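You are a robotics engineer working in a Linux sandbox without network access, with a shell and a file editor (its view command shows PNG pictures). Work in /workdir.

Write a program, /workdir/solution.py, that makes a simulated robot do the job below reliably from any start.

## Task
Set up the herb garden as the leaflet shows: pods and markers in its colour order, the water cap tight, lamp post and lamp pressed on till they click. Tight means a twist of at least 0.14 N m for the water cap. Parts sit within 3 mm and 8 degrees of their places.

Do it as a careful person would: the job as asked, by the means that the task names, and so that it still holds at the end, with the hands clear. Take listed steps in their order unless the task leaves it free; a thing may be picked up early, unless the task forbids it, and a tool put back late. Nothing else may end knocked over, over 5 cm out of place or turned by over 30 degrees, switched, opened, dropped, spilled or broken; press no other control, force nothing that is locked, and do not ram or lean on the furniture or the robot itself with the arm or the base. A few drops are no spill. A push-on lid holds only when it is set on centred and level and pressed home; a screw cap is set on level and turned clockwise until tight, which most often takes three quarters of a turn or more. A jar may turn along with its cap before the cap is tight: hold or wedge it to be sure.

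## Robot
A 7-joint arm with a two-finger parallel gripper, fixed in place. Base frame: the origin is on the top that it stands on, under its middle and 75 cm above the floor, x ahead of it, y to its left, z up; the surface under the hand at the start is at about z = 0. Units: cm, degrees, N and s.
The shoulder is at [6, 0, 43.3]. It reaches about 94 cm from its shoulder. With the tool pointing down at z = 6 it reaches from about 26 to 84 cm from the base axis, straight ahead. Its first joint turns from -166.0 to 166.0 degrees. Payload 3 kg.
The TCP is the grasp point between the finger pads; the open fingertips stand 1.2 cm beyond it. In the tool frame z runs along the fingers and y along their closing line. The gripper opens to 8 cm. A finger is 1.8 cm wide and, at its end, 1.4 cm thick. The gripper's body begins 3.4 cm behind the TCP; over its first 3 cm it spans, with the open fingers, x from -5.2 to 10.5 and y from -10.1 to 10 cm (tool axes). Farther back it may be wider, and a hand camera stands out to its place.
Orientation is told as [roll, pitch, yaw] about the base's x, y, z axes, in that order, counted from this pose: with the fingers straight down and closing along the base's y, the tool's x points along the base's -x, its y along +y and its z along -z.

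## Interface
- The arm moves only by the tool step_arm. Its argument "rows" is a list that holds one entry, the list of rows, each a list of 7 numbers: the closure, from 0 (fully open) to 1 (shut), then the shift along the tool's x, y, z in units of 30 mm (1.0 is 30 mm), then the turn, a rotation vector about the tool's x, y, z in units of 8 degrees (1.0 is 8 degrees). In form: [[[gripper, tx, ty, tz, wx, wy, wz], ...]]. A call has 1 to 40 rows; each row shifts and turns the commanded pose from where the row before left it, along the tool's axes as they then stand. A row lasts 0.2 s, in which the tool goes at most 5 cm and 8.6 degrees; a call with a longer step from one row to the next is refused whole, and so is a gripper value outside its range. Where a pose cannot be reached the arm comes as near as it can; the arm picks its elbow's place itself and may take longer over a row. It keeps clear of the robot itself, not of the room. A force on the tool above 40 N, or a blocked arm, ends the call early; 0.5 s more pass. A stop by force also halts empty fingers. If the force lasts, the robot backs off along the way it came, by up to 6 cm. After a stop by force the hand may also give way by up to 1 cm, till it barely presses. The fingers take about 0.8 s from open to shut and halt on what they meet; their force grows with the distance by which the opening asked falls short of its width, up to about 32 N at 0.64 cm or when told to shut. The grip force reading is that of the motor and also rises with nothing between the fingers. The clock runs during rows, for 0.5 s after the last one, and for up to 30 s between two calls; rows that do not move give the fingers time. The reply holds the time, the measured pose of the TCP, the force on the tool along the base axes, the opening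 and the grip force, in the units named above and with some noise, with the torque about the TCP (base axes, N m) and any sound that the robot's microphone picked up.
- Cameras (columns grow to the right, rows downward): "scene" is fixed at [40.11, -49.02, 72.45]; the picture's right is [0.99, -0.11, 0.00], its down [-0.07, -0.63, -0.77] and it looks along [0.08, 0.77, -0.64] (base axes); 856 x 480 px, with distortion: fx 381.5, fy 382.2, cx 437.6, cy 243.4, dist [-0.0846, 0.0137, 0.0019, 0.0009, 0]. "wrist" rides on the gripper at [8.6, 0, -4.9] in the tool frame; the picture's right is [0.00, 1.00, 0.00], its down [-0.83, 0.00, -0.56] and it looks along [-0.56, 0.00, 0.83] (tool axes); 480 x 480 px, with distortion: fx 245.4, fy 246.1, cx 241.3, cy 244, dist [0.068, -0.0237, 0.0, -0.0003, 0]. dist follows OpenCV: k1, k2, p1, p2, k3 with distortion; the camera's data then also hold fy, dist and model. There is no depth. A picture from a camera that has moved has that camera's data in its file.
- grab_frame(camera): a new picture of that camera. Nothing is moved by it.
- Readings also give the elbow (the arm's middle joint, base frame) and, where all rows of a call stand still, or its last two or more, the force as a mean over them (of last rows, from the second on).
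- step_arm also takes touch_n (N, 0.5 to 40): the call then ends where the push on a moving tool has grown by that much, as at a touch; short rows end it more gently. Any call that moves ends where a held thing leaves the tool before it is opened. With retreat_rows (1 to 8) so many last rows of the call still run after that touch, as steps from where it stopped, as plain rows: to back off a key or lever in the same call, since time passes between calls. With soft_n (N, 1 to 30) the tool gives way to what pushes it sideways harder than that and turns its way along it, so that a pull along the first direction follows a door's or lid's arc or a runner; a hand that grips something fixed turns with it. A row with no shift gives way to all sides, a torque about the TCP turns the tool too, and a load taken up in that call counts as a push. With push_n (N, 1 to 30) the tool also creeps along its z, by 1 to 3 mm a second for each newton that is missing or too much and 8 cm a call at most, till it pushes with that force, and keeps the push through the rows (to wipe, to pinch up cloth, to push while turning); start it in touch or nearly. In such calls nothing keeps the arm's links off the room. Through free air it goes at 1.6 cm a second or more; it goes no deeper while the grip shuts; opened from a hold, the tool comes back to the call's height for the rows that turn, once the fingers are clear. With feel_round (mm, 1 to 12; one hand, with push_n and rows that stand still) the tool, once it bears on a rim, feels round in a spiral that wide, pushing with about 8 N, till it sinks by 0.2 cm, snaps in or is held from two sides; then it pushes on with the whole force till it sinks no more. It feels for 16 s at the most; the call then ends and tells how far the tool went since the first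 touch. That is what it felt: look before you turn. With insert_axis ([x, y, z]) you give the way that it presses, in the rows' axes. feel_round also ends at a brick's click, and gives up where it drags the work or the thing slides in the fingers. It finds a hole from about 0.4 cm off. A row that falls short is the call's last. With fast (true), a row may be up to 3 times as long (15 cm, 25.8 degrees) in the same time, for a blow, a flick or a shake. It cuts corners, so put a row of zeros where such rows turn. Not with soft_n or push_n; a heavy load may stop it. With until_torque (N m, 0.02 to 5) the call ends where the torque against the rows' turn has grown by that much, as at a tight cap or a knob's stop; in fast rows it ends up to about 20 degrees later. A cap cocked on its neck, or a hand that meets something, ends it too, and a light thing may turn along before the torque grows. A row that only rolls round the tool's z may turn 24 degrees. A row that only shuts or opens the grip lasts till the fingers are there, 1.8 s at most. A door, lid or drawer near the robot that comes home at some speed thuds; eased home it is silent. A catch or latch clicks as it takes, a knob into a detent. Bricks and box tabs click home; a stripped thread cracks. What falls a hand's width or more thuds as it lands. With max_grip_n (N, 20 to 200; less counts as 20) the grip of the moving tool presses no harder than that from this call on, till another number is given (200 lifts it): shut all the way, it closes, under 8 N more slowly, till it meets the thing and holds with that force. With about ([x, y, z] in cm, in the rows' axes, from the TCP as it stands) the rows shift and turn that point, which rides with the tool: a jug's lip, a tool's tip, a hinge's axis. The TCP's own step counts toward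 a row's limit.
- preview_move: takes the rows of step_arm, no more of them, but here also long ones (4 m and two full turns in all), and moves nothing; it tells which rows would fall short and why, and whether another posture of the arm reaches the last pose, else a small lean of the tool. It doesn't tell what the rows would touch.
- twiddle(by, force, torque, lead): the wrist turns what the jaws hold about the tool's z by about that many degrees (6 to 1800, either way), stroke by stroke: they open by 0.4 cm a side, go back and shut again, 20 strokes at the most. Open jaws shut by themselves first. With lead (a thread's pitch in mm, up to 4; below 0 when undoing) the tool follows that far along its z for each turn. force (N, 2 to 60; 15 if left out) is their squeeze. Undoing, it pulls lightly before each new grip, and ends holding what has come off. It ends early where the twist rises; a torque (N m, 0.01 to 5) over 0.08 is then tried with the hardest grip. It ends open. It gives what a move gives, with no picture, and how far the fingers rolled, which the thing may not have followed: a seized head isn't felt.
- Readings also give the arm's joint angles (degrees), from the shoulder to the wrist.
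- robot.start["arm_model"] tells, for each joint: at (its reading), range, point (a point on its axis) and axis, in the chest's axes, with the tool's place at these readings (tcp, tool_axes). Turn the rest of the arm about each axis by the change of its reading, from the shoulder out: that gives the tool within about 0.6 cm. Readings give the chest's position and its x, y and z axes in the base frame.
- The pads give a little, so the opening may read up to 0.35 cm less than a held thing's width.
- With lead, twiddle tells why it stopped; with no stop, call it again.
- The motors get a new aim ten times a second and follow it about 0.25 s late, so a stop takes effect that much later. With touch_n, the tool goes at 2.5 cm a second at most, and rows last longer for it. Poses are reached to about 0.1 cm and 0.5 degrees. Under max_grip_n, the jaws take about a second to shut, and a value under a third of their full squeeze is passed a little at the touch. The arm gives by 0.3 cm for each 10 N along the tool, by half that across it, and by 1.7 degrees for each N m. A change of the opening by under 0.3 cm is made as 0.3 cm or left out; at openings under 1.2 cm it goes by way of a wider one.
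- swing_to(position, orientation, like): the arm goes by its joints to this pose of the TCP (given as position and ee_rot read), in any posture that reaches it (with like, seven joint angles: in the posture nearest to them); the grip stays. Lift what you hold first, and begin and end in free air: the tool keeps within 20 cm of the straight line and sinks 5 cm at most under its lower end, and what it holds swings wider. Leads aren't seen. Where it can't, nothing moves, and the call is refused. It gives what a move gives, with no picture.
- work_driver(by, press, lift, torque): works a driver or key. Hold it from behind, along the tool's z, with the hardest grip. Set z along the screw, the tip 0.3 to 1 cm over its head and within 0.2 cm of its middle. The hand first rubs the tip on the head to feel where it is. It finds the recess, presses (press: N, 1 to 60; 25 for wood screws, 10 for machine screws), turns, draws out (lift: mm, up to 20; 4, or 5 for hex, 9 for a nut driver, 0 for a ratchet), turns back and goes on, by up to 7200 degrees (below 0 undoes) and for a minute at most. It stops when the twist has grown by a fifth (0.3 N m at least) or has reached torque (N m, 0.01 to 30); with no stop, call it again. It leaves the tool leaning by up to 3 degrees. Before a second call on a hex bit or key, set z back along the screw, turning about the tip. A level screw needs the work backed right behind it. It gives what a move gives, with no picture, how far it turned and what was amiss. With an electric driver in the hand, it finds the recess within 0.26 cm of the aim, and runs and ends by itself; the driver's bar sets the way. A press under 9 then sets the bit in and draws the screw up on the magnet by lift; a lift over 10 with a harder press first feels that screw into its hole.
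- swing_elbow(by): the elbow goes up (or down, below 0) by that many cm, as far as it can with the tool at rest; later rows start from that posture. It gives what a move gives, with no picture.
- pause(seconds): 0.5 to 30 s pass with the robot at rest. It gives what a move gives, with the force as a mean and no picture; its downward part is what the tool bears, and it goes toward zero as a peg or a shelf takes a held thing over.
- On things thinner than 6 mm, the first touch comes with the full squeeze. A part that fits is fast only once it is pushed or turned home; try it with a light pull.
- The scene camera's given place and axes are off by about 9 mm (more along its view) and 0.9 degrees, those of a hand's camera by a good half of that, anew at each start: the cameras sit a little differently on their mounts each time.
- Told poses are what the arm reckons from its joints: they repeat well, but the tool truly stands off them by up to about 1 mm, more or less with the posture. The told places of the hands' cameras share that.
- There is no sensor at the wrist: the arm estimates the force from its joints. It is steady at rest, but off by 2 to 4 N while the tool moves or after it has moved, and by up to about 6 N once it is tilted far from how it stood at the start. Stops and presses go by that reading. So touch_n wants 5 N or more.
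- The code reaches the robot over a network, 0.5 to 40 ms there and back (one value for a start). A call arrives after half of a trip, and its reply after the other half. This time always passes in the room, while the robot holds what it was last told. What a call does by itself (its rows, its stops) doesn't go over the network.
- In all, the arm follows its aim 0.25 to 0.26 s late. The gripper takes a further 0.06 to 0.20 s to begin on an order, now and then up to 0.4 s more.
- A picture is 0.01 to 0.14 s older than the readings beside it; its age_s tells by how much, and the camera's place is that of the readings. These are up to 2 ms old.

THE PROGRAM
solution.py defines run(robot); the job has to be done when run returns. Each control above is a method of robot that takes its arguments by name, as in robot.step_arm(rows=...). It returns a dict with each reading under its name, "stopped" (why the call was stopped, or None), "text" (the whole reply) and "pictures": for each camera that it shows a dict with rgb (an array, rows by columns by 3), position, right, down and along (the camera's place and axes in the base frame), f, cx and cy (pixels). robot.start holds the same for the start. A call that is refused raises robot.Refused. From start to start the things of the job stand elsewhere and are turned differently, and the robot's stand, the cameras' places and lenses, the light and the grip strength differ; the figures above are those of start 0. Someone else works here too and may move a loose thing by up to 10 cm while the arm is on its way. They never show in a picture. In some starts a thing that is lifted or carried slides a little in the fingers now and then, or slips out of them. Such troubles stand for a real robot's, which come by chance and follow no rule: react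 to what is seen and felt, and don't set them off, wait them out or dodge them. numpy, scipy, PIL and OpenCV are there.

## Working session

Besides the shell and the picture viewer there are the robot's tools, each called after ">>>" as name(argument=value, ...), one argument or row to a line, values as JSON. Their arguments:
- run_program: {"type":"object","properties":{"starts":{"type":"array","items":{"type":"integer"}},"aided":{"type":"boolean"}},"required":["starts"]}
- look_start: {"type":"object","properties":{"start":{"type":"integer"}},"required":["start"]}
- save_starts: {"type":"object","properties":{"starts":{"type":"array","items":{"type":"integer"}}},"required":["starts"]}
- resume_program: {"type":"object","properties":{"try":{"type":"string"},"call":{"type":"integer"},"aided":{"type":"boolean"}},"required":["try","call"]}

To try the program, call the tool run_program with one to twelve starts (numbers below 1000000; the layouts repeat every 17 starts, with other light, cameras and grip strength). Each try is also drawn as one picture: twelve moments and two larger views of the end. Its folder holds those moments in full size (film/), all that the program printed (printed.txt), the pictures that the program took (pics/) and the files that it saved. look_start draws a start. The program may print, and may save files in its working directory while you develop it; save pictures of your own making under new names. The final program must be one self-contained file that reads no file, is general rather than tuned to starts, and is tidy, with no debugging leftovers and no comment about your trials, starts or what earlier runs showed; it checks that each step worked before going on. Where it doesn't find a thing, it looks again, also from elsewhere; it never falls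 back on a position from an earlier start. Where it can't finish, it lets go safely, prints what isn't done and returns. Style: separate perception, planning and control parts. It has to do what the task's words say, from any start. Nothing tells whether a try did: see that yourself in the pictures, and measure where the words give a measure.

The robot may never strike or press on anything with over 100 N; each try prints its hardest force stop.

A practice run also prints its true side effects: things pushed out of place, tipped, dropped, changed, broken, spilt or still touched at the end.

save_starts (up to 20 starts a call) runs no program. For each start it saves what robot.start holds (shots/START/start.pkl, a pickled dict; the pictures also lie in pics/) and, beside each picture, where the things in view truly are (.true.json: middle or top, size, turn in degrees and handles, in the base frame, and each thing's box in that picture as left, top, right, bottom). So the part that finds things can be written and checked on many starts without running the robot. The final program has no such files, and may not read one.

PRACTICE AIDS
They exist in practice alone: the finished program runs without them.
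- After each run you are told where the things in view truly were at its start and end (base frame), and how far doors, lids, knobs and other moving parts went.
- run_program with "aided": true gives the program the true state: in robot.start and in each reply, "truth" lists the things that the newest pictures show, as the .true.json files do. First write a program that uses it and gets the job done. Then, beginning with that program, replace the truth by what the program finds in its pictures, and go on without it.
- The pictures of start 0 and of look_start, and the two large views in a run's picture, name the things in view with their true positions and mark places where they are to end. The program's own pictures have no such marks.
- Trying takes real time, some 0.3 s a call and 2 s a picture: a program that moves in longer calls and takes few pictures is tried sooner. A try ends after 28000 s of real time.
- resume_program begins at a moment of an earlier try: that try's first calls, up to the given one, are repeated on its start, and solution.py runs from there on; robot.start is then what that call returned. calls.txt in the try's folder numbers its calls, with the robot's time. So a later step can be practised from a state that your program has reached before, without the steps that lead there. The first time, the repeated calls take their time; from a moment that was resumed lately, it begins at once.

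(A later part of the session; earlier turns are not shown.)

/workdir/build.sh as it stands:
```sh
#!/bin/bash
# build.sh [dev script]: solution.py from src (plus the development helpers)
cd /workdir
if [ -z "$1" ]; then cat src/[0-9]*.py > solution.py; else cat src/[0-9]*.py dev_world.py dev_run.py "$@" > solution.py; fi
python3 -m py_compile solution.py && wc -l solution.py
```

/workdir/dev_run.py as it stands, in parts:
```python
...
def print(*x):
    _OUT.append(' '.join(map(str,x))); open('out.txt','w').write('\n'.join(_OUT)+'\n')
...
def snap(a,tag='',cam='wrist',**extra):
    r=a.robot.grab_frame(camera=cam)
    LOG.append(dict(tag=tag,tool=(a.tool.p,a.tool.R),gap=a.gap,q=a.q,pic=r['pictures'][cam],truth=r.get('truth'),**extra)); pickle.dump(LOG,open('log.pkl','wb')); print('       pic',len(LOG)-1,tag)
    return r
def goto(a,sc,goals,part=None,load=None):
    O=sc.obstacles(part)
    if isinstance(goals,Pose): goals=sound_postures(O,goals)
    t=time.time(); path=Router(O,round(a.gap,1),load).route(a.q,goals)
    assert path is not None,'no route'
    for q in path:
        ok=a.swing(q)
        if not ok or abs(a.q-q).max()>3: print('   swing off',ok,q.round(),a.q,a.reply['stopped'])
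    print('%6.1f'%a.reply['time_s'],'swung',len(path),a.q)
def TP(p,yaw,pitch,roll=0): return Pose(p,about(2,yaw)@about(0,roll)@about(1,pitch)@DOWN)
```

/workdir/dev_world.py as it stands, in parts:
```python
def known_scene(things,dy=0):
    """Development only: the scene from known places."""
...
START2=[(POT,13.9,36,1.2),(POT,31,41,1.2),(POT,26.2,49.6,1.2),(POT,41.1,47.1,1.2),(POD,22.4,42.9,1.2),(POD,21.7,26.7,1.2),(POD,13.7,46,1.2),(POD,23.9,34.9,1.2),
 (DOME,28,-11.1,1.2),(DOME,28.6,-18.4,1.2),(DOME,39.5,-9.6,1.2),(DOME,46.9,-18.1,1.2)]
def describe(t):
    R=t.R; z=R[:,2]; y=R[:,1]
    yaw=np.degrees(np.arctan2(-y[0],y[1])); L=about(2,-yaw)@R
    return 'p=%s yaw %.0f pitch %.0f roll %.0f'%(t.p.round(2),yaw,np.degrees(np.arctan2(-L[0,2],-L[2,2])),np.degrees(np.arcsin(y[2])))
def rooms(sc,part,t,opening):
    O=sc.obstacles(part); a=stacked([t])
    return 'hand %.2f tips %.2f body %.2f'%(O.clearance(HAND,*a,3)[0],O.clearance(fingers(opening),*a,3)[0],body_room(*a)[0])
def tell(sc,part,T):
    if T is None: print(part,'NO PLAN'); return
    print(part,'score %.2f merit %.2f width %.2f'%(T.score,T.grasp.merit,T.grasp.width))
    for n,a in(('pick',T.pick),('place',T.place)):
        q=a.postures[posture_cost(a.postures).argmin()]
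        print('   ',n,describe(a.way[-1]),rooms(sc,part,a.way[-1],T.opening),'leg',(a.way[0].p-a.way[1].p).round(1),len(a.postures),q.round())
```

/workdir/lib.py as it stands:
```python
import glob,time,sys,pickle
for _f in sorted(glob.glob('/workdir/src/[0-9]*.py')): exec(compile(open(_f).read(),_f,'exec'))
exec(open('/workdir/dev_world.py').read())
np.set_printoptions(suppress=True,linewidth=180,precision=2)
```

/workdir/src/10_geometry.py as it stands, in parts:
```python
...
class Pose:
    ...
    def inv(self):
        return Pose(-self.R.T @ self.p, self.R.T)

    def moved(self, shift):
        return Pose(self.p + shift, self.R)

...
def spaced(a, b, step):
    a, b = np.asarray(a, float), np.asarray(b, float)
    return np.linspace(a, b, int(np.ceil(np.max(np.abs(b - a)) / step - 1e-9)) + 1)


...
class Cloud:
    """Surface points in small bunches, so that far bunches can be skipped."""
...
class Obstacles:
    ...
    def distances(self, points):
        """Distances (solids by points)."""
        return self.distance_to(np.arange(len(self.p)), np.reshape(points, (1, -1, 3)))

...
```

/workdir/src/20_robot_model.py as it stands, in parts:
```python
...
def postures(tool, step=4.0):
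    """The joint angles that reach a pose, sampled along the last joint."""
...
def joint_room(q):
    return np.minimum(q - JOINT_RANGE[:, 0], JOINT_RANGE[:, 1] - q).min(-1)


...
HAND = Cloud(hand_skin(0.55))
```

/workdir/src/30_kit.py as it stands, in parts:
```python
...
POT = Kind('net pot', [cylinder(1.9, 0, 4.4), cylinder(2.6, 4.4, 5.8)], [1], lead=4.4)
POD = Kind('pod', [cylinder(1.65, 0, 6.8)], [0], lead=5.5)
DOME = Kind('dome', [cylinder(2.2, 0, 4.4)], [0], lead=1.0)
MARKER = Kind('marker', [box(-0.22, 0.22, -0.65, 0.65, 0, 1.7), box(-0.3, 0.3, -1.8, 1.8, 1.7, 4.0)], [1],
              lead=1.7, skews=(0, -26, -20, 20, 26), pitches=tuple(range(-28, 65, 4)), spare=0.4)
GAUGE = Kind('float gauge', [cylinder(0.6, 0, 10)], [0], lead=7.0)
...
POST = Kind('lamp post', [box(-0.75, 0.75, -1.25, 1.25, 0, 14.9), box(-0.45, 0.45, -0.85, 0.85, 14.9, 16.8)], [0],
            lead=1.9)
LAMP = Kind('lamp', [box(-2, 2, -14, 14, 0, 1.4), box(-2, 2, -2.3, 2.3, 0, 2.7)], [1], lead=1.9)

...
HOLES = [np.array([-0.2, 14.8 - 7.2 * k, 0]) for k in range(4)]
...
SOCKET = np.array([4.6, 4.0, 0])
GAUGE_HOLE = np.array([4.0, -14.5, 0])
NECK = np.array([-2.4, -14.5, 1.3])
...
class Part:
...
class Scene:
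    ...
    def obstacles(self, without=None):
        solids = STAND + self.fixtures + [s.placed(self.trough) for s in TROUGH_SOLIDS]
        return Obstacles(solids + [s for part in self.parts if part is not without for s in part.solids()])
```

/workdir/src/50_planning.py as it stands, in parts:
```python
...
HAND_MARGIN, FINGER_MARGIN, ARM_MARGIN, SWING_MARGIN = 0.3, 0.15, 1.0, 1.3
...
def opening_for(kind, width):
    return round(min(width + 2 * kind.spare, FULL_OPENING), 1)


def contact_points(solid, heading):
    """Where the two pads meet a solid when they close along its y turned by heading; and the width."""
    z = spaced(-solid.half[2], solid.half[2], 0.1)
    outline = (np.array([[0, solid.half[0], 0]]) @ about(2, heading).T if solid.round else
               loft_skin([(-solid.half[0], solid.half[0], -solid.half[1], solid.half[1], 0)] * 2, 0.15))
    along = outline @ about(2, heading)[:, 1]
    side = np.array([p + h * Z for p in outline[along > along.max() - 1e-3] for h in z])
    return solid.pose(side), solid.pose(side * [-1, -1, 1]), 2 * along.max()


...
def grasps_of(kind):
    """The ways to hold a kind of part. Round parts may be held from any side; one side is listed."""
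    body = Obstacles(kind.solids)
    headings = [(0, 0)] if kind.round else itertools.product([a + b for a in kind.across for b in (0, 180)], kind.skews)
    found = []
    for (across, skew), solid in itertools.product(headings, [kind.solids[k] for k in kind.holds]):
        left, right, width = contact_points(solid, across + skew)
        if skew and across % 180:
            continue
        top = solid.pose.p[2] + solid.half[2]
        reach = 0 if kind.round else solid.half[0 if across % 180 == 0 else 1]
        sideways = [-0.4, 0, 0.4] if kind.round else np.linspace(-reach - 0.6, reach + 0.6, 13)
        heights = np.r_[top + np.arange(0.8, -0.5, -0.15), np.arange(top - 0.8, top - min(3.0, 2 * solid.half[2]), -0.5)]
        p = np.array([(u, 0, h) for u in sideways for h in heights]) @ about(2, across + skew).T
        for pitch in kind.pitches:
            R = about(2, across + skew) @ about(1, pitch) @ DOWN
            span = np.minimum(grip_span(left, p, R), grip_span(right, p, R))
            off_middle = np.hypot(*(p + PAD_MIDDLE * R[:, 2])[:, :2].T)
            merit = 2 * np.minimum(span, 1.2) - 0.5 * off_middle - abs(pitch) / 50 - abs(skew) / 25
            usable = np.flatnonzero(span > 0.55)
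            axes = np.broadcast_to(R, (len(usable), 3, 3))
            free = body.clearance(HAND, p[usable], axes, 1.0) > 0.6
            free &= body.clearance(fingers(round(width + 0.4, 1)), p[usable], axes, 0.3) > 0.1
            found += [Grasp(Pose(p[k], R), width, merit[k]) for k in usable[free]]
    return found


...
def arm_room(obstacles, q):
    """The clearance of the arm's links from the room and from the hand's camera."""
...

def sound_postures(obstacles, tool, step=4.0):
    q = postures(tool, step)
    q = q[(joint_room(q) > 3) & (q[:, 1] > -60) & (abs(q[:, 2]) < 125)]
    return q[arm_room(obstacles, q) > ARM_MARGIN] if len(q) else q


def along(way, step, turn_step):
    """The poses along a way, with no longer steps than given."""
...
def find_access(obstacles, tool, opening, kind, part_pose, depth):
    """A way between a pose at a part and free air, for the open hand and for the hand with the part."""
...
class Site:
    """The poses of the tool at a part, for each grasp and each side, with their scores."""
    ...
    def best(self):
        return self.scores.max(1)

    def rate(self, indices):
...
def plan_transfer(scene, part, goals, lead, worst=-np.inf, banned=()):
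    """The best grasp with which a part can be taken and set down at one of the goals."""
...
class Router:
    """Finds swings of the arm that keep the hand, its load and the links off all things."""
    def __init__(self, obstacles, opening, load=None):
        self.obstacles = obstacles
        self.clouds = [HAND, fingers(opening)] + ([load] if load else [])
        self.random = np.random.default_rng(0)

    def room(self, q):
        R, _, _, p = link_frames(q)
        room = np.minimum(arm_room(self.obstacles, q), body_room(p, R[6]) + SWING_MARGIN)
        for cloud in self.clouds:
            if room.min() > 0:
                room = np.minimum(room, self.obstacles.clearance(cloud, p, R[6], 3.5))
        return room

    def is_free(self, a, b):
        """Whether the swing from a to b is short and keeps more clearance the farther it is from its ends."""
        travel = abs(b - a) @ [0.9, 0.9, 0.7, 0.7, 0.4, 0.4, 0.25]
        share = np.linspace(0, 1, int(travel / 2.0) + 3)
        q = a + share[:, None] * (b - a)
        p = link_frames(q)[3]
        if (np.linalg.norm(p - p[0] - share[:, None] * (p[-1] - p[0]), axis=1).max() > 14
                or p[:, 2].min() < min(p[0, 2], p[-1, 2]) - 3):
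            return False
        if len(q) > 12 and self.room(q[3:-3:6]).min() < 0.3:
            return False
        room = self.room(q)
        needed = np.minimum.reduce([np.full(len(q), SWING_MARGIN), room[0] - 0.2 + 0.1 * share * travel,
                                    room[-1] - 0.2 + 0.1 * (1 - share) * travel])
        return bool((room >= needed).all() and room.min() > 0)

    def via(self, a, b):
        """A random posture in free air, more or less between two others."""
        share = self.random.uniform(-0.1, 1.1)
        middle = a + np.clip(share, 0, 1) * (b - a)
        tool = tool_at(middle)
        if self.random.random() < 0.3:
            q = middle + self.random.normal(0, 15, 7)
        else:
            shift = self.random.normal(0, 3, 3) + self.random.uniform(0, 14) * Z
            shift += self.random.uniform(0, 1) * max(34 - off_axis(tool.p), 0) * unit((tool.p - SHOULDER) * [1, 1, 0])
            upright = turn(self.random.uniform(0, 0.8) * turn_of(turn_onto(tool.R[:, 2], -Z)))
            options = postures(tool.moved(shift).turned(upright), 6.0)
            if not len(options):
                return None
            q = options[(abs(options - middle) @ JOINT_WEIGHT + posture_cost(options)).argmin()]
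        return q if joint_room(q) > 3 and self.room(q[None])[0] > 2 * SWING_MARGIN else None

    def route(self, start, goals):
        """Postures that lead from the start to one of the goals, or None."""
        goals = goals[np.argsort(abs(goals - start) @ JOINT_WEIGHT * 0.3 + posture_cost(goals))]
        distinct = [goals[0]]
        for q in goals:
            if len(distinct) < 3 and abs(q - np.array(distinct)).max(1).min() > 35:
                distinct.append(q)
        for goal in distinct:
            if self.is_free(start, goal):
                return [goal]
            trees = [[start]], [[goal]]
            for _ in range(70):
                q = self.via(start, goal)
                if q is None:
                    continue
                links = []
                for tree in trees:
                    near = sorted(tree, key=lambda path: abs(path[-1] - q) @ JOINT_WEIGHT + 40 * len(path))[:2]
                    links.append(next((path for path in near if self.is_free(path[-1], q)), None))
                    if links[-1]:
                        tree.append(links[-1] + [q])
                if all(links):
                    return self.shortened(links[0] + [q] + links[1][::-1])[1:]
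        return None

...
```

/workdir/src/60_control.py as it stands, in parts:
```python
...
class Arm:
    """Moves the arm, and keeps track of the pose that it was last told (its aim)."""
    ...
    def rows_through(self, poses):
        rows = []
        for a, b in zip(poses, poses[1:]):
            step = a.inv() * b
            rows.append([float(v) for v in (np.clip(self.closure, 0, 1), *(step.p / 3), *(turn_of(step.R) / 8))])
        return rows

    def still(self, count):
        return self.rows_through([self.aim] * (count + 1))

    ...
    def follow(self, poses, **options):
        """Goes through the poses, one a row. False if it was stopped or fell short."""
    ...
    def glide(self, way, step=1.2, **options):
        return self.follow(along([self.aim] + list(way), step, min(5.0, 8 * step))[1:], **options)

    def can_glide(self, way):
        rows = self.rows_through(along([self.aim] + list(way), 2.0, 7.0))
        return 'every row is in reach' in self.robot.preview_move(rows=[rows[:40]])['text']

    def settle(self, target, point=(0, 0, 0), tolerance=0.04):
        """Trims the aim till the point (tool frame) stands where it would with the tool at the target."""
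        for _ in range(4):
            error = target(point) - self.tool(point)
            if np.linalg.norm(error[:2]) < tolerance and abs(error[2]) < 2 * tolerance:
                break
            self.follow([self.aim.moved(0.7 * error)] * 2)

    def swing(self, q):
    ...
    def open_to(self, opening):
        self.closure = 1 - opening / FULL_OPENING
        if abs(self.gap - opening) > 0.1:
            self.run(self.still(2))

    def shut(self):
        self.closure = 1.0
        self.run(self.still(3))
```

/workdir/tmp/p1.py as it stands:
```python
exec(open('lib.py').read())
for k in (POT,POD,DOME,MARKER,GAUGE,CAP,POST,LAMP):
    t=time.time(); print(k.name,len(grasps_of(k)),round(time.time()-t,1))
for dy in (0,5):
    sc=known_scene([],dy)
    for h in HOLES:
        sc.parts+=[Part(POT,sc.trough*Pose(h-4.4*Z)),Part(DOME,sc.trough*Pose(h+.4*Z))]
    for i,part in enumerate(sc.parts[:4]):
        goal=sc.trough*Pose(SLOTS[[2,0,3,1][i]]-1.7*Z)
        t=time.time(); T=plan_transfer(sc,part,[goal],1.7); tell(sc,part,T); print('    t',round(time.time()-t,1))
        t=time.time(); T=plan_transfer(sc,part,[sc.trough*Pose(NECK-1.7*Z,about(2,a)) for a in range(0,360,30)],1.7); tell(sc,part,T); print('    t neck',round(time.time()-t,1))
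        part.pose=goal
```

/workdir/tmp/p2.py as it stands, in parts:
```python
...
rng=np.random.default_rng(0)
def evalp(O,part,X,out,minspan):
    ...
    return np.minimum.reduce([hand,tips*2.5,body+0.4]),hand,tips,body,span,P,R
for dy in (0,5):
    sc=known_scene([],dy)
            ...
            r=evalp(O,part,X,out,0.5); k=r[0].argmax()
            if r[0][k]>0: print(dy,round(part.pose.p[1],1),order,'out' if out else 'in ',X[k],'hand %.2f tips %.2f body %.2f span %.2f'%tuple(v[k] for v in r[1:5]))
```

```bash
cd /workdir
python3 - <<'E'
s=open('src/50_planning.py').read()
s=s.replace("q = q[(joint_room(q) > 3) & (q[:, 1] > -60) & (abs(q[:, 2]) < 125)]","q = q[swingable(q)]")
s=s.replace("def sound_postures(","def swingable(q):\n    return (joint_room(q) > 3) & (q[..., 1] > -60) & (abs(q[..., 2]) < 125) & (q[..., 3] < 165)\n\n\ndef sound_postures(")
s=s.replace("return q if joint_room(q) > 3 and","return q if swingable(q) and")
s=s.replace("""        self.random = np.random.default_rng(0)
""","""        self.random = np.random.default_rng(0)
        self.refused = []
""")
s=s.replace("""        travel = abs(b - a) @""","""        if any(min(abs(a - q).max(), abs(b - q).max()) < 8 for q in self.refused):
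            return False
        travel = abs(b - a) @""")
s=s.replace("""        goals = goals[np.argsort(""","""        for q in self.refused:
            goals = goals[abs(goals - q).max(1) >= 8]
        if not len(goals):
            return None
        goals = goals[np.argsort(""")
s=s.replace("""        if any(min(abs(a - q).max(), abs(b - q).max()) < 8 for q in self.refused):
            return False
""","")
s=s.replace("return q if swingable(q) and self.room(q[None])[0] > 2 * SWING_MARGIN else None","""sound = swingable(q) and all(abs(q - other).max() >= 8 for other in self.refused)
        return q if sound and self.room(q[None])[0] > 2 * SWING_MARGIN else None""")
old=s[s.index("        sideways = [-0.4"):s.index("        p = np.array([(u, 0, h)")]
new="""        step = 0.1 if skew else 0.2 if reach < 0.5 else 0.3
        sideways = [-0.4, 0, 0.4] if kind.round else spaced(-reach - 0.6, reach + 0.6, step)
        heights = top + np.r_[np.arange(0.8, -0.6, -step), np.arange(-0.8, -min(3.0, 2 * solid.half[2]), -0.6)]
"""
s=s.replace(old,new).replace("usable = np.flatnonzero(span > 0.55)","usable = np.flatnonzero(span > 0.45)")
open('src/50_planning.py','w').write(s)
s=open('src/30_kit.py').read()
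s=s.replace("skews=(0, -26, -20, 20, 26), pitches=tuple(range(-28, 65, 4))","skews=(0, -28, -24, -20, 20, 24, 28), pitches=tuple(range(-44, 61, 4))")
s=s.replace("            lead=1.9)","            lead=1.9, pitches=tuple(range(-90, 91, 10)))").replace("[1], lead=1.9)","[1], lead=1.9, pitches=tuple(range(-30, 46, 3)))")
open('src/30_kit.py','w').write(s)
s=open('dev_run.py').read()
old=s[s.index("    t=time.time(); path=Router"):s.index("def TP(")]
new='''    R=Router(O,round(a.gap,1),load); n=0
    for _ in range(5):
        path=R.route(a.q,goals)
        assert path is not None,'no route'
        try:
            for q in path:
                ok=a.swing(q); n+=1
                if not ok or abs(a.q-q).max()>12: print('   swing off',ok,q.round(),a.q,a.reply['stopped'])
            break
        except a.robot.Refused as e: print('   refused',a.q,q.round()); R.refused.append(q)
    print('%6.1f'%a.reply['time_s'],'swung',n,a.q)
'''
open('dev_run.py','w').write(s.replace(old,new))
E
cat >> tmp/p1.py <<'E'
    for part,goal,st in ((sc.parts[4],GAUGE_HOLE-7.2*Z,None),(sc.parts[5],NECK-.5*Z,None),(sc.parts[6],SOCKET-1.9*Z,None),(sc.parts[7],SOCKET+13*Z,None)):
        t=time.time(); g=sc.trough*Pose(goal); T=plan_transfer(sc,part,[g],part.kind.lead); tell(sc,part,T); print('    t',round(time.time()-t,1)); part.pose=g
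E
python3 tmp/p1.py | cut -c1-150
```

```text
net pot 591 0.1
pod 842 0.1
dome 784 0.1
marker 36520 4.1
float gauge 894 0.1
water cap 692 0.1
lamp post 5748 2.6
lamp 9878 2.9
yellow marker score -5.91 merit -0.18 width 3.59
    pick p=[ 18.47 -10.97   5.9 ] yaw 160 pitch -8 roll 0 hand 0.93 tips 0.26 body 2.73 leg [0.  0.  5.5] 24 [-41.  18.  15. 161. 150. -11.  23.]
    place p=[31.77 15.93 11.6 ] yaw 160 pitch -8 roll 0 hand 1.10 tips 0.65 body 14.04 leg [0.  0.  5.3] 9 [-79.  65.  84. 163. -79.  63. -82.]
    t 2.0
yellow marker score -3.23 merit -0.33 width 3.46
    pick p=[ 18.26 -10.94   5.7 ] yaw 152 pitch -16 roll 0 hand 1.25 tips 0.34 body 3.33 leg [0.  0.  5.5] 34 [ -12.   27.  -33.  156. -150.  -20.  -4
    place p=[33.5   1.19 12.7 ] yaw 2 pitch -16 roll 0 hand 2.69 tips 1.50 body 5.64 leg [2.4 0.1 4.7] 30 [  29.    2.  -13.  158.  141.   -5. -127.]
    t neck 2.4
green marker NO PLAN
    t 1.2
green marker score -6.39 merit -0.43 width 3.59
    pick p=[18.56 -6.01  5.7 ] yaw 160 pitch -20 roll 0 hand 0.59 tips 0.17 body 1.25 leg [0.  0.  5.5] 31 [-41.  27.  25. 157. 152. -21.  32.]
    place p=[33.21  1.1  12.7 ] yaw 10 pitch -20 roll 0 hand 3.00 tips 1.56 body 5.28 leg [2.4 0.1 4.7] 14 [-100.   11.   82.  162. -137.    2.  107.]
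    t neck 1.7
purple marker NO PLAN
    t 1.0
purple marker NO PLAN
    t neck 1.3
red marker score -6.72 merit 0.44 width 3.60
    pick p=[18.9  4.2  6. ] yaw 180 pitch -12 roll 0 hand 0.49 tips 1.74 body 0.06 leg [0.  0.  5.5] 16 [ -8.  20.  31. 163. 152. -12.  50.]
    place p=[32.2 23.3 11.7] yaw 180 pitch -12 roll 0 hand 1.03 tips 1.18 body 20.26 leg [0.  0.  5.3] 50 [ 114.    7.  -71.  158.   29.   32. -163.]
    t 3.2
red marker score -2.66 merit 1.10 width 3.60
    pick p=[18.7  4.2  5.8] yaw -0 pitch 48 roll 0 hand 0.79 tips 1.43 body 0.12 leg [0.  0.  5.5] 23 [-101.   87.   63.  161.  -72.  102.   62.]
    place p=[34.41  0.85 12.8 ] yaw -30 pitch 48 roll 0 hand 3.00 tips 1.49 body 15.31 leg [0.  0.  5.3] 59 [ 33.  14. -39. 146.  25.  73.   2.]
    t neck 3.7
float gauge score 1.96 merit 2.40 width 1.20
    pick p=[ 22.5 -17.8  11. ] yaw -50 pitch -0 roll 0 hand 3.00 tips 3.00 body 3.69 leg [0.  0.  4.6] 11 [ -88.   12.   49.  155.  151.  -20. -142.]
    place p=[40.2  1.2 11.4] yaw -20 pitch -0 roll 0 hand 2.76 tips 1.40 body 14.46 leg [0. 0. 2.] 27 [108.  84. -87. 159.  90.  83. -31.]
    t 0.4
water cap score -2.24 merit 0.50 width 3.60
    pick p=[17.89 11.13  3.5 ] yaw -10 pitch 30 roll 0 hand 0.90 tips 0.47 body 2.12 leg [3.6 3.4 4.9] 13 [ 78.  25. -33. 162.  70.  40. -16.]
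    place p=[34.11  0.94 11.9 ] yaw -40 pitch 30 roll 0 hand 2.36 tips 1.21 body 13.00 leg [0.  0.  6.5] 52 [-108.   73.   81.  156.  -60.   75.   77.
    t 2.6
lamp post score 1.72 merit 2.32 width 2.50
    pick p=[17.65 19.7  15.3 ] yaw -0 pitch -0 roll 0 hand 3.00 tips 3.00 body 5.37 leg [0.  0.  4.6] 21 [ -30.  -11.   81.  157. -156.  -27. -151.]
    place p=[40.95 19.7  21.  ] yaw -0 pitch -0 roll 0 hand 3.00 tips 3.00 body 20.92 leg [0.  0.  5.1] 35 [ 70. -14. -43. 155. -16.  37.  41.]
    t 0.1
lamp score -1.60 merit 2.11 width 4.60
    pick p=[25.08  8.7   4.7 ] yaw -0 pitch -0 roll 0 hand 0.40 tips 2.30 body 1.64 leg [0. 0. 7.] 23 [  30.   18.    7.  159.  148.   -4. -112.]
    place p=[41.38 19.7  25.3 ] yaw -0 pitch -0 roll 0 hand 3.00 tips 2.19 body 21.26 leg [0.  0.  5.1] 33 [-13. -21.  44. 152.  20.  46.  14.]
    t 3.0
yellow marker NO PLAN
    t 1.1
yellow marker score -6.39 merit -0.43 width 3.59
    pick p=[18.56 -6.01  5.7 ] yaw 160 pitch -20 roll 0 hand 0.59 tips 0.17 body 1.25 leg [0.  0.  5.5] 31 [-41.  27.  25. 157. 152. -21.  32.]
    place p=[33.21  6.1  12.7 ] yaw 10 pitch -20 roll 0 hand 3.00 tips 1.56 body 5.81 leg [2.3 0.5 4.7] 42 [ 101.    6.  -74.  159.  147.   -0. -130.]
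    t neck 1.5
green marker NO PLAN
    t 0.8
green marker NO PLAN
    t neck 1.2
purple marker NO PLAN
    t 1.0
purple marker NO PLAN
    t neck 1.4
red marker score -1.71 merit 1.26 width 3.60
    pick p=[18.1  9.2  6.2] yaw 180 pitch -8 roll 0 hand 1.23 tips 1.99 body 1.62 leg [0.  0.  5.5] 11 [  24.   16.   -4.  164. -154.   -9.   -7.]
    place p=[31.4 28.3 11.9] yaw 180 pitch -8 roll 0 hand 1.40 tips 1.79 body 22.03 leg [0.  0.  5.3] 44 [  92.    6.  -43.  155.   22.   27. -151.]
    t 5.4
red marker score 0.86 merit 1.65 width 3.60
    pick p=[18.3  9.2  5.8] yaw -0 pitch 36 roll 0 hand 2.58 tips 1.40 body 0.78 leg [2.  1.5 4.9] 6 [-87.  81.  64. 164. -77.  84.  71.]
    place p=[34.06  6.05 12.8 ] yaw -30 pitch 36 roll 0 hand 2.79 tips 1.46 body 14.27 leg [0.  0.  5.3] 66 [ 77.   8. -72. 155.  31.  59.   8.]
    t neck 1.6
float gauge score 1.90 merit 2.40 width 1.20
    pick p=[ 22.5 -12.8  11. ] yaw -10 pitch -0 roll 0 hand 3.00 tips 3.00 body 1.90 leg [0.  0.  4.6] 2 [ -84.    8.   54.  160.  157.  -17. -178.]
    place p=[40.2  6.2 11.4] yaw -20 pitch -0 roll 0 hand 2.76 tips 1.40 body 15.69 leg [0. 0. 2.] 21 [-93.  41.  89. 159. -69.  45.  77.]
    t 0.5
water cap score -2.31 merit 0.50 width 3.60
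    pick p=[17.89 16.13  3.5 ] yaw -10 pitch 30 roll 0 hand 0.90 tips 0.47 body 4.54 leg [ 1.8 -0.3  6.8] 1 [-69.  66.  58. 165. -80.  56.  86.]
    place p=[34.11  5.94 11.9 ] yaw -40 pitch 30 roll 0 hand 2.36 tips 1.21 body 14.25 leg [0.  0.  6.5] 54 [-102.   78.   80.  156.  -64.   75.   86.
    t 3.8
lamp post score 1.76 merit 2.33 width 1.50
    pick p=[17.5  24.84 16.9 ] yaw 90 pitch -0 roll 0 hand 3.00 tips 3.00 body 7.92 leg [ 0.  -2.4  3.9] 4 [ -19.   10.   89.  152.  158.  -29. -181.]
    place p=[40.8  24.84 22.6 ] yaw 90 pitch -0 roll 0 hand 3.00 tips 3.00 body 25.41 leg [0.  0.  5.1] 42 [ 76. -11. -42. 150. -12.  39. -46.]
    t 0.1
lamp score -0.34 merit 1.56 width 4.60
    pick p=[24.79 13.7   4.7 ] yaw 180 pitch 30 roll 0 hand 1.59 tips 2.01 body 5.23 leg [0. 0. 7.] 1 [ 118.   29.  -54.  165. -160.   15.   50.]
    place p=[41.09 24.7  25.3 ] yaw 180 pitch 30 roll 0 hand 3.00 tips 2.15 body 24.69 leg [0.  0.  5.1] 42 [ 69. -19. -35. 157. -68.  29. -88.]
    t 1.7
```

```bash
cd /workdir; cat > tmp/p5.py <<'E'
src=open('tmp/p2.py').read().split('for dy in')[0]; exec(src)
names=['plate','ped','st2','link0','mast','table','board','rack','ph','gh','wall','leaf','trough','neck']
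def bind(sc,part,t):
    nm=names+[str(p) for p in sc.parts if p is not part for s in p.kind.solids]
    O=sc.obstacles(part); P=HAND.points.reshape(-1,3); D=O.distances(t(P)); d=D.min(1)
    return [(nm[i],round(float(d[i]),2),tuple(P[D[i].argmin()].round(1).tolist())) for i in np.argsort(d)[:3]]
for dy,i in ((0,1),(0,2),(5,1),(5,2)):
  for lamp in (1,0):
    sc=known_scene([],dy)
    if not lamp: sc.parts.pop()
    for h in HOLES: sc.parts+=[Part(POT,sc.trough*Pose(h-4.4*Z)),Part(DOME,sc.trough*Pose(h+.4*Z))]
    part=sc.parts[i]; sc.parts=sc.parts[i:]; O=sc.obstacles(part)
    for out in (0,1):
        X=rng.uniform([-30,0 if not out else -50,-1.5,3],[30,70 if not out else 10,1.5,5.2],(8000,4))
        for sg in (1,.5,.25,.1):
            r=evalp(O,part,X,out,0.45); b=X[np.argsort(-r[0])[:20]]
            X=np.vstack([b,np.repeat(b,30,0)+rng.normal(0,1,(600,4))*[5,6,.3,.3]*sg]); X[:,0]=X[:,0].clip(-30,30)
        r=evalp(O,part,X,out,0.45); k=r[0].argmax(); t=Pose(r[5][k],r[6][k])
        if r[0][k]>0:
            Q=postures(t,1.0); ar=arm_room(O,Q) if len(Q) else Q
            print(dy,round(part.pose.p[1],1),'lamp' if lamp else '    ','out' if out else 'in ',X[k].round(1),'hand %.2f tips %.2f body %.2f'%tuple(v[k] for v in r[1:4]),len(Q),(ar>1).sum(),joint_room(Q).max(initial=0).round(),bind(sc,part,t))
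E
python3 tmp/p5.py
```

```text
0 -5.8 lamp in  [24.5 41.1  0.2  4.3] hand 0.26 tips 0.11 body -0.01 227 197 13.0 [('plate', 0.26, (1.9, 9.5, -3.4)), ('red marker', 1.65, (-1.9, 7.9, -3.4)), ('purple marker', 1.83, (-1.9, 6.2, -3.4))]
0 -5.8 lamp out [-26.3 -34.3   0.5   3.7] hand 0.59 tips 0.24 body 2.99 191 191 13.0 [('plate', 0.59, (-1.9, 7.9, -3.4)), ('float gauge', 0.69, (2.7, 9.0, -9.8)), ('trough', 1.76, (2.4, -10.2, -7.1))]
0 -5.8      in  [23.6 39.9  0.1  4.3] hand 0.27 tips 0.11 body -0.18 242 203 12.0 [('plate', 0.27, (1.9, 9.5, -3.4)), ('red marker', 1.7, (-1.9, 7.9, -3.4)), ('purple marker', 1.87, (-1.9, 6.2, -3.4))]
0 -5.8      out [-25.1 -32.1   0.5   4. ] hand 0.63 tips 0.24 body 2.73 215 211 12.0 [('plate', 0.63, (-1.9, 7.9, -3.4)), ('float gauge', 1.08, (2.7, 9.0, -9.2)), ('trough', 2.29, (2.4, -10.2, -7.1))]
0 -0.8 lamp in  [-20.6  52.1   0.4   4.3] hand 0.29 tips 0.09 body -0.16 180 170 21.0 [('trough', 0.29, (-2.6, 10.1, -8.7)), ('plate', 1.74, (1.9, -9.5, -3.4)), ('lamp', 1.81, (-5.2, -1.5, -4.5))]
0 -0.8 lamp out [-24.2 -38.8   0.6   4. ] hand 0.55 tips 0.21 body 2.29 189 187 13.0 [('plate', 0.55, (-1.9, 9.5, -3.4)), ('lamp', 0.68, (9.0, 0.8, -4.1)), ('trough', 1.29, (9.3, -1.4, -6.5))]
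0 -0.8      in  [-20.   51.6   0.5   4.2] hand 0.19 tips 0.08 body -0.11 180 170 21.0 [('trough', 0.19, (-2.6, 10.1, -8.7)), ('plate', 1.95, (1.9, -9.5, -3.4)), ('neck', 2.41, (-2.8, 7.4, -10.3))]
0 -0.8      out [-25.6 -44.1   0.6   3.8] hand 0.56 tips 0.22 body 2.91 130 130 17.0 [('trough', 0.56, (2.5, -10.2, -7.6)), ('plate', 0.63, (-1.9, 9.5, -3.4)), ('board', 0.65, (9.0, -1.4, -4.1))]
5 -0.8 lamp out [-22.3 -32.2   0.6   3.8] hand 0.46 tips 0.19 body 1.51 256 244 10.0 [('plate', 0.46, (-1.9, 9.5, -3.4)), ('float gauge', 0.49, (2.7, 9.6, -9.2)), ('trough', 2.33, (2.4, -10.2, -7.1))]
5 -0.8      out [-21.8 -30.7   0.6   3.5] hand 0.46 tips 0.19 body 1.34 272 228 12.0 [('plate', 0.46, (-1.9, 9.5, -3.4)), ('float gauge', 0.5, (2.7, 9.6, -9.2)), ('trough', 2.42, (2.5, -10.2, -7.6))]
5 4.2 lamp in  [-24.1  46.7   0.6   4. ] hand 0.46 tips 0.18 body 0.06 182 182 17.0 [('trough', 0.46, (-2.5, 10.1, -8.2)), ('plate', 1.04, (1.9, -9.5, -3.4)), ('lamp', 2.1, (-5.2, -1.5, -4.5))]
5 4.2 lamp out [-24.3 -39.6   0.6   3.6] hand 0.55 tips 0.21 body 2.50 251 239 13.0 [('lamp', 0.55, (8.6, 0.8, -4.4)), ('plate', 0.57, (-1.9, 9.5, -3.4)), ('trough', 1.1, (2.5, -10.2, -7.6))]
5 4.2      in  [-26.3  46.4   0.5   4. ] hand 0.40 tips 0.19 body -0.00 183 183 16.0 [('trough', 0.4, (-2.5, 10.1, -7.6)), ('plate', 0.58, (1.9, -9.5, -3.4)), ('neck', 2.0, (-2.8, 9.0, -10.3))]
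5 4.2      out [-25.3 -44.1   0.6   3.9] hand 0.64 tips 0.22 body 2.75 169 163 15.0 [('trough', 0.64, (2.5, -10.2, -7.6)), ('plate', 0.69, (-1.9, 9.5, -3.4)), ('board', 0.76, (9.0, -1.4, -4.1))]
```

```bash
cd /workdir; cat > tmp/p6.py <<'E'
exec(open('lib.py').read())
G=grasps_of(MARKER); 
for dy,i in ((0,2),(5,1),(5,2)):
    sc=known_scene([],dy)
    for h in HOLES: sc.parts+=[Part(POT,sc.trough*Pose(h-4.4*Z)),Part(DOME,sc.trough*Pose(h+.4*Z))]
    part=sc.parts[i]; sc.parts=sc.parts[i:]; O=sc.obstacles(part)
    s=Site(O,MARKER,[part.pose],1.5,G,awkwardness); s.rate(np.arange(len(G))); b=s.best()+[g.merit for g in G]
    print(dy,i,np.isfinite(b).sum())
    for k in np.argsort(-b)[:4]:
        t=part.pose*G[k].pose; op=opening_for(MARKER,G[k].width)
        print('  ',b[k].round(2),describe(t),rooms(sc,part,t,op),'acc',find_access(O,t,op,MARKER,part.pose,1.5) is not None)
    t=part.pose*G[b.argmax()].pose
    for d in np.arange(0,8,1.): 
        u=t.moved(d*Z); Q=postures(u,1.); print('      ',d,rooms(sc,part,u,4.4),len(Q),swingable(Q).sum(),len(sound_postures(O,u,1.)))
E
python3 tmp/p6.py
```

```text
0 2 0
   -inf p=[17.1 -0.8  6. ] yaw -0 pitch -44 roll 0 hand -5.48 tips -0.83 body -10.81 acc False
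   -inf p=[17.1 -0.8  5.8] yaw -0 pitch -44 roll 0 hand -5.48 tips -0.81 body -10.81 acc False
   -inf p=[17.1 -0.8  5.6] yaw -0 pitch -44 roll 0 hand -5.48 tips -0.61 body -10.81 acc False
   -inf p=[17.1 -0.8  5.4] yaw -0 pitch -44 roll 0 hand -5.48 tips -0.61 body -10.81 acc False
       0.0 hand -5.48 tips -0.83 body -10.81 111 8 0
       1.0 hand -5.48 tips -0.83 body -10.81 93 0 0
       2.0 hand -5.48 tips -0.58 body -10.81 104 0 0
       3.0 hand -5.48 tips 0.04 body -10.81 86 0 0
       4.0 hand -5.48 tips 0.73 body -10.81 60 0 0
       5.0 hand -5.48 tips 1.13 body -10.81 37 0 0
       6.0 hand -5.48 tips 1.13 body -10.81 27 0 0
       7.0 hand -5.48 tips 1.13 body -10.81 18 0 0
5 1 0
   -inf p=[17.1 -0.8  6. ] yaw -0 pitch -44 roll 0 hand -5.48 tips -0.83 body -10.81 acc False
   -inf p=[17.1 -0.8  5.8] yaw -0 pitch -44 roll 0 hand -5.48 tips -0.81 body -10.81 acc False
   -inf p=[17.1 -0.8  5.6] yaw -0 pitch -44 roll 0 hand -5.48 tips -0.61 body -10.81 acc False
   -inf p=[17.1 -0.8  5.4] yaw -0 pitch -44 roll 0 hand -5.48 tips -0.61 body -10.81 acc False
       0.0 hand -5.48 tips -0.83 body -10.81 111 8 0
       1.0 hand -5.48 tips -0.83 body -10.81 93 0 0
       2.0 hand -5.48 tips -0.58 body -10.81 104 0 0
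       3.0 hand -5.48 tips 0.04 body -10.81 86 0 0
       4.0 hand -5.48 tips 0.73 body -10.81 60 0 0
       5.0 hand -5.48 tips 1.13 body -10.81 37 0 0
       6.0 hand -5.48 tips 1.13 body -10.81 27 0 0
       7.0 hand -5.48 tips 1.13 body -10.81 18 0 0
5 2 0
   -inf p=[17.1  4.2  6. ] yaw -0 pitch -44 roll 0 hand -5.49 tips -0.83 body -8.49 acc False
   -inf p=[17.1  4.2  5.8] yaw -0 pitch -44 roll 0 hand -5.49 tips -0.81 body -8.49 acc False
   -inf p=[17.1  4.2  5.6] yaw -0 pitch -44 roll 0 hand -5.49 tips -0.61 body -8.49 acc False
   -inf p=[17.1  4.2  5.4] yaw -0 pitch -44 roll 0 hand -5.49 tips -0.61 body -8.49 acc False
       0.0 hand -5.49 tips -0.83 body -8.49 193 19 0
       1.0 hand -5.49 tips -0.83 body -8.49 181 7 0
       2.0 hand -5.49 tips -0.58 body -8.49 158 0 0
       3.0 hand -5.49 tips 0.04 body -8.49 130 0 0
       4.0 hand -5.49 tips 0.73 body -8.49 102 0 0
       5.0 hand -5.49 tips 0.78 body -8.49 68 0 0
       6.0 hand -5.49 tips 0.78 body -8.49 47 0 0
       7.0 hand -5.49 tips 0.78 body -8.49 37 0 0
```

```bash
cd /workdir; python3 - <<'E'
s=open('src/50_planning.py').read()
s=s.replace("merit = 2 * np.minimum(span, 1.2) - 0.5 * off_middle - abs(pitch) / 50 - abs(skew) / 25","merit = (np.minimum(span, 1.3) - 4 * np.exp(-span / 0.35) - 0.5 * off_middle\n                     - abs(pitch) / 50 - abs(skew) / 25)")
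s=s.replace("usable = np.flatnonzero(span > 0.45)","usable = np.flatnonzero((span > 0.25) & (span < (1.05 if skew else 9)))")
s=s.replace("z = spaced(-solid.half[2], solid.half[2], 0.1)","z = spaced(-solid.half[2], solid.half[2], 0.05 if heading % 90 else 0.1)")
s=s.replace("""        left, right, width = contact_points(solid, across + skew)
        if skew and across % 180:
            continue
""","""        if skew and across % 180:
            continue
        left, right, width = contact_points(solid, across + skew)
""")
s=s.replace("""        heights = top + np.r_[np.arange(0.8, -0.6, -step),""","""        heights = top + np.r_[np.arange(0.8, -0.6, -max(step, 0.2)),""")
s=s.replace("step = 0.1 if skew else","step = 0.06 if skew else")
open('src/50_planning.py','w').write(s)
E
python3 tmp/p1.py | cut -c1-150 | grep -A2 -E "^(green|purple|yellow|marker)"
```

```text
marker 40710 3.0
float gauge 1041 0.1
water cap 829 0.0
--
yellow marker score -6.96 merit -1.86 width 3.53
    pick p=[ 18.33 -10.95   6.  ] yaw 156 pitch -4 roll 0 hand 0.74 tips 0.41 body 2.10 leg [0.  0.  5.5] 13 [-39.  15.  10. 164. 153.  -6.  23.]
    place p=[31.63 15.95 11.7 ] yaw 156 pitch -4 roll 0 hand 1.36 tips 0.58 body 13.16 leg [0.  0.  5.3] 15 [  48.   17.  -24.  141. -158.  -27.   29.
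--
yellow marker score -4.54 merit -1.51 width 3.46
    pick p=[ 18.26 -10.94   5.6 ] yaw 152 pitch -16 roll 0 hand 1.16 tips 0.34 body 3.33 leg [0.  0.  5.5] 34 [ -13.   27.  -33.  155. -150.  -20.  -4
    place p=[33.5   1.19 12.6 ] yaw 2 pitch -16 roll 0 hand 2.60 tips 1.42 body 5.64 leg [2.4 0.1 4.7] 32 [  23.    3.   -8.  157.  145.   -5. -133.]
--
green marker score -12.81 merit -2.24 width 3.59
    pick p=[18.56 -6.01  5.8 ] yaw 160 pitch -16 roll 0 hand 0.34 tips 0.23 body 0.76 leg [0.  0.  5.5] 30 [  -2.   24.  -31.  160. -149.  -17.  -43.]
    place p=[31.86 30.29 11.5 ] yaw 160 pitch -16 roll 0 hand 0.64 tips 0.29 body 22.21 leg [0.  0.  5.3] 43 [  94.   12.  -45.  149.   42.   36. -148
--
green marker score -7.13 merit -2.96 width 3.59
    pick p=[18.68 -6.05  5.  ] yaw 160 pitch -24 roll 0 hand 0.98 tips 0.23 body 1.88 leg [0.  0.  5.5] 23 [  -3.   32.  -26.  153. -154.  -24.  -34.]
    place p=[33.09  1.07 12.  ] yaw 10 pitch -24 roll 0 hand 2.83 tips 1.09 body 5.02 leg [2.4 0.1 4.7] 10 [-103.   20.   82.  165. -143.   10.  107.]
--
purple marker NO PLAN
    t 1.0
purple marker score -8.28 merit -3.08 width 3.53
    pick p=[18.6  -1.07  5.4 ] yaw 156 pitch -40 roll 0 hand 0.62 tips 0.23 body 2.50 leg [ 1.7 -0.8  5.2] 1 [-123.   75.   64.  164.  -75.   88. -121
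    place p=[33.27  0.81 12.4 ] yaw 36 pitch -40 roll 0 hand 3.00 tips 1.15 body 7.65 leg [2.4 0.1 4.7] 6 [-115.   52.   62.  164. -148.    8.   50.]
--
yellow marker score -12.86 merit -2.24 width 3.59
    pick p=[18.56 -6.01  5.8 ] yaw 160 pitch -16 roll 0 hand 0.34 tips 0.23 body 0.76 leg [0.  0.  5.5] 30 [  -2.   24.  -31.  160. -149.  -17.  -43.]
    place p=[31.86 20.89 11.5 ] yaw 160 pitch -16 roll 0 hand 0.64 tips 0.29 body 16.77 leg [0.  0.  5.3] 44 [-69.  77.  81. 155. -76.  71. -79.]
--
yellow marker score -7.67 merit -1.71 width 3.59
    pick p=[18.56 -6.01  5.6 ] yaw 160 pitch -20 roll 0 hand 0.59 tips 0.17 body 1.25 leg [0.  0.  5.5] 31 [-41.  27.  25. 157. 152. -21.  32.]
    place p=[33.21  6.1  12.6 ] yaw 10 pitch -20 roll 0 hand 3.00 tips 1.48 body 5.81 leg [2.3 0.5 4.7] 42 [  99.    6.  -73.  159.  147.    0. -130.]
--
green marker NO PLAN
    t 0.7
green marker score -8.31 merit -2.75 width 3.59
    pick p=[18.68 -1.05  5.2 ] yaw 160 pitch -28 roll 0 hand 0.65 tips 0.19 body 1.09 leg [0.  0.  5.5] 18 [-35.  35.  28. 152. 157. -26.  35.]
    place p=[33.09  6.07 12.2 ] yaw 10 pitch -28 roll 0 hand 3.00 tips 1.17 body 5.43 leg [2.3 0.5 4.7] 4 [ 119.   17.  -88.  165.  153.   13. -127.]
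--
purple marker NO PLAN
    t 0.8
purple marker score -9.01 merit -2.96 width 3.59
    pick p=[18.68  3.95  5.2 ] yaw 160 pitch -24 roll 0 hand 0.40 tips 0.23 body 1.38 leg [0.  0.  5.5] 35 [-32.  34.  39. 156. 151. -21.  56.]
    place p=[33.09  6.07 12.2 ] yaw 10 pitch -24 roll 0 hand 2.99 tips 1.20 body 5.53 leg [2.3 0.5 4.7] 26 [ 112.   11.  -84.  162.  151.    7. -130.]
```

```bash
cd /workdir; cat > ex/t.py <<'E'
def load_of(kind,held): return Cloud(held(kind.cloud.points.reshape(-1,3)))
def pick(a,sc,part,T):
    a.open_to(T.opening); w=T.pick.way
    goto(a,sc,T.pick.postures); snap(a,'hover %s'%part)
    if not a.can_glide(w[1:]): print('CANNOT',a.robot.preview_move(rows=[a.rows_through(along([a.aim]+w[1:],2,7))])['text'])
    pre=w[2].moved(max(2.0,part.depth+.6)*Z)
    if not a.glide([pre],0.6,touch_n=8): st(a,'BLOCKED')
    a.settle(pre)
    if not a.glide([a.aim.moved(w[2].p-pre.p)],0.2,touch_n=6): st(a,'BLOCKED2')
    a.shut(); st(a,'shut')
    held=a.tool.inv()*part.pose
    if not a.glide([w[1]],0.25) or not a.glide([w[0]],0.8): st(a,'BLOCKED3')
    snap(a,'held %s'%part,held=(held.p,held.R))
    return held
def insert(a,sc,part,T,held,lead,over=0.5):
    w=T.place.way; G=T.goal*held.inv()
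    goto(a,sc,T.place.postures,part,load_of(part.kind,held)); snap(a,'over %s'%part,held=(held.p,held.R))
    if not a.can_glide(w[1:]): print('CANNOT2')
    E=G.moved((lead+0.5)*Z)
    if not a.glide([E],0.8): st(a,'BLOCKED4')
    a.settle(E,held.p); snap(a,'entry %s'%part,held=(held.p,held.R))
    A=a.aim; ds=[0]
    while ds[-1]<lead+.5+over: ds.append(ds[-1]+(0.12 if ds[-1]<1.0 or ds[-1]>lead-0.4 else 0.35))
    a.follow([A.moved(-d*Z) for d in ds[1:]],touch_n=6); left=a.tool(held.p)[2]-T.goal.p[2]; st(a,'insert left %.2f'%left)
    if left>lead-0.35 and lead>0.6:
        a.run(a.still(3),push_n=8,feel_round=4,insert_axis=(a.aim.R.T@-Z).tolist()); a.aim=a.tool; left=a.tool(held.p)[2]-T.goal.p[2]; st(a,'feel left %.2f'%left)
    return left
def release(a,sc,part,T):
    a.open_to(T.opening); w=T.place.way
    if not a.glide([a.aim.moved(2*Z)],0.5) or not a.glide(w[1::-1] if w[1].p[2]>a.aim.p[2] else w[:1],1.0): st(a,'BLOCKED5')
    part.pose=T.goal; r=snap(a,'after %s'%part)
    for t in r.get('truth') or []:
        if np.linalg.norm(np.array(t['centre'][:2])-T.goal.p[:2])<2: print('      truth',t['name'],t['centre'],t['yaw'],t['tilt'],t['foot_top_z'],'goal',T.goal.p)
def move(a,sc,part,goals,lead,**k):
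    T=plan_transfer(sc,part,goals,lead); tell(sc,part,T)
    held=pick(a,sc,part,T); insert(a,sc,part,T,held,lead,**k); release(a,sc,part,T); part.depth=lead
def survey(a,sc):
    for p,yaw,pitch in (((38,15,30),0,30),((38,15,26),70,25),((38,15,26),-70,25),((36,24,22),0,10),((38,4,22),0,10),((30,38,24),45,30),((36,-12,24),-30,30)):
        goto(a,sc,TP(p,yaw,pitch)); snap(a,'survey')
E
cat > ex/a.py <<'E'
def run(robot):
    a=Arm(robot); sc=known_scene(START2,0.05); survey(a,sc)
    for kind,z in ((POT,-4.4),(POD,-4.1),(DOME,0.4)):
        for part,h in zip([p for p in sc.parts if p.kind is kind],HOLES):
            move(a,sc,part,[sc.trough*Pose(h+z*Z)],kind.lead)
    snap(a,'end','scene')
E
./build.sh ex/t.py ex/a.py
```

```text
930 solution.py
```

>>> run_program(
  starts=[2],
  aided=true,
)

```text
start 2: the program crashed; ended at 310 s after 205 calls; force stops 0; side effects: none; picture: runs/010_start2/film.png
truly, at the start (base frame, cm): net pot middle [13.9, 36.0, 4.1], turned -49.0 degrees; seed pod middle [22.4, 42.9, 4.6], turned 9.0 degrees; pod dome middle [28.0, -11.1, 3.4], turned -57.0 degrees; herb marker middle [18.0, -5.8, 3.4], turned -90.0 degrees; net pot middle [31.0, 41.0, 4.1], turned -90.0 degrees; seed pod middle [21.7, 26.7, 4.6], turned -126.0 degrees; pod dome middle [28.6, -18.4, 3.4], turned 167.0 degrees; herb marker middle [18.0, 4.2, 3.4], turned -90.0 degrees; net pot middle [26.2, 49.6, 4.1], turned 53.0 degrees; seed pod middle [13.7, 46.0, 4.6], turned -117.0 degrees; pod dome middle [39.5, -9.6, 3.4], turned -90.0 degrees; herb marker middle [18.0, -10.8, 3.4], turned -90.0 degrees; net pot middle [41.1, 47.1, 4.1], turned 148.0 degrees; seed pod middle [23.9, 34.9, 4.6], turned -123.0 degrees; pod dome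 middle [46.9, -18.1, 3.4], turned -28.0 degrees; herb marker middle [18.0, -0.8, 3.4], turned -90.0 degrees
truly, at the end (base frame, cm): net pot middle [36.0, 30.5, 7.3], turned -79.0 degrees; seed pod middle [36.0, 30.6, 8.2], turned -10.0 degrees; herb marker middle [18.0, -5.8, 3.4], turned -90.0 degrees; net pot middle [36.1, 23.2, 7.3], turned -121.0 degrees; seed pod middle [36.1, 23.2, 8.2], turned -106.0 degrees; herb marker middle [18.0, 4.2, 3.4], turned -90.0 degrees; net pot middle [36.0, 16.0, 7.3], turned 25.0 degrees; seed pod middle [36.0, 15.9, 8.2], turned -173.0 degrees; pod dome middle [39.5, -9.6, 3.4], turned -90.0 degrees; herb marker middle [18.0, -10.8, 3.4], turned -90.0 degrees; net pot middle [36.0, 8.9, 7.3], turned 138.0 degrees; seed pod middle [36.0, 8.9, 8.2], turned -144.0 degrees; pod dome middle [46.9, -18.1, 3.4], turned -28.0 degrees; herb marker middle [18.0, -0.8, 3.4], turned -90.0 degrees; water cap middle [17.5, 11.2, 2.2], turned -90.0 degrees; lamp post middle [17.5, 19.7, 9.6], turned -90.0 degrees
Traceback (most recent call last):
  File "solution.py", line 929, in run
    move(a,sc,part,[sc.trough*Pose(h+z*Z)],kind.lead)
    ~~~~^^^^^^^^^^^^^^^^^^^^^^^^^^^^^^^^^^^^^^^^^^^^^
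  File "solution.py", line 921, in move
    held=pick(a,sc,part,T); insert(a,sc,part,T,held,lead,**k); release(a,sc,part,T); part.depth=lead
  File "solution.py", line 888, in pick
    a.open_to(T.opening); w=T.pick.way
              ^^^^^^^^^
AttributeError: 'NoneType' object has no attribute 'opening'
```

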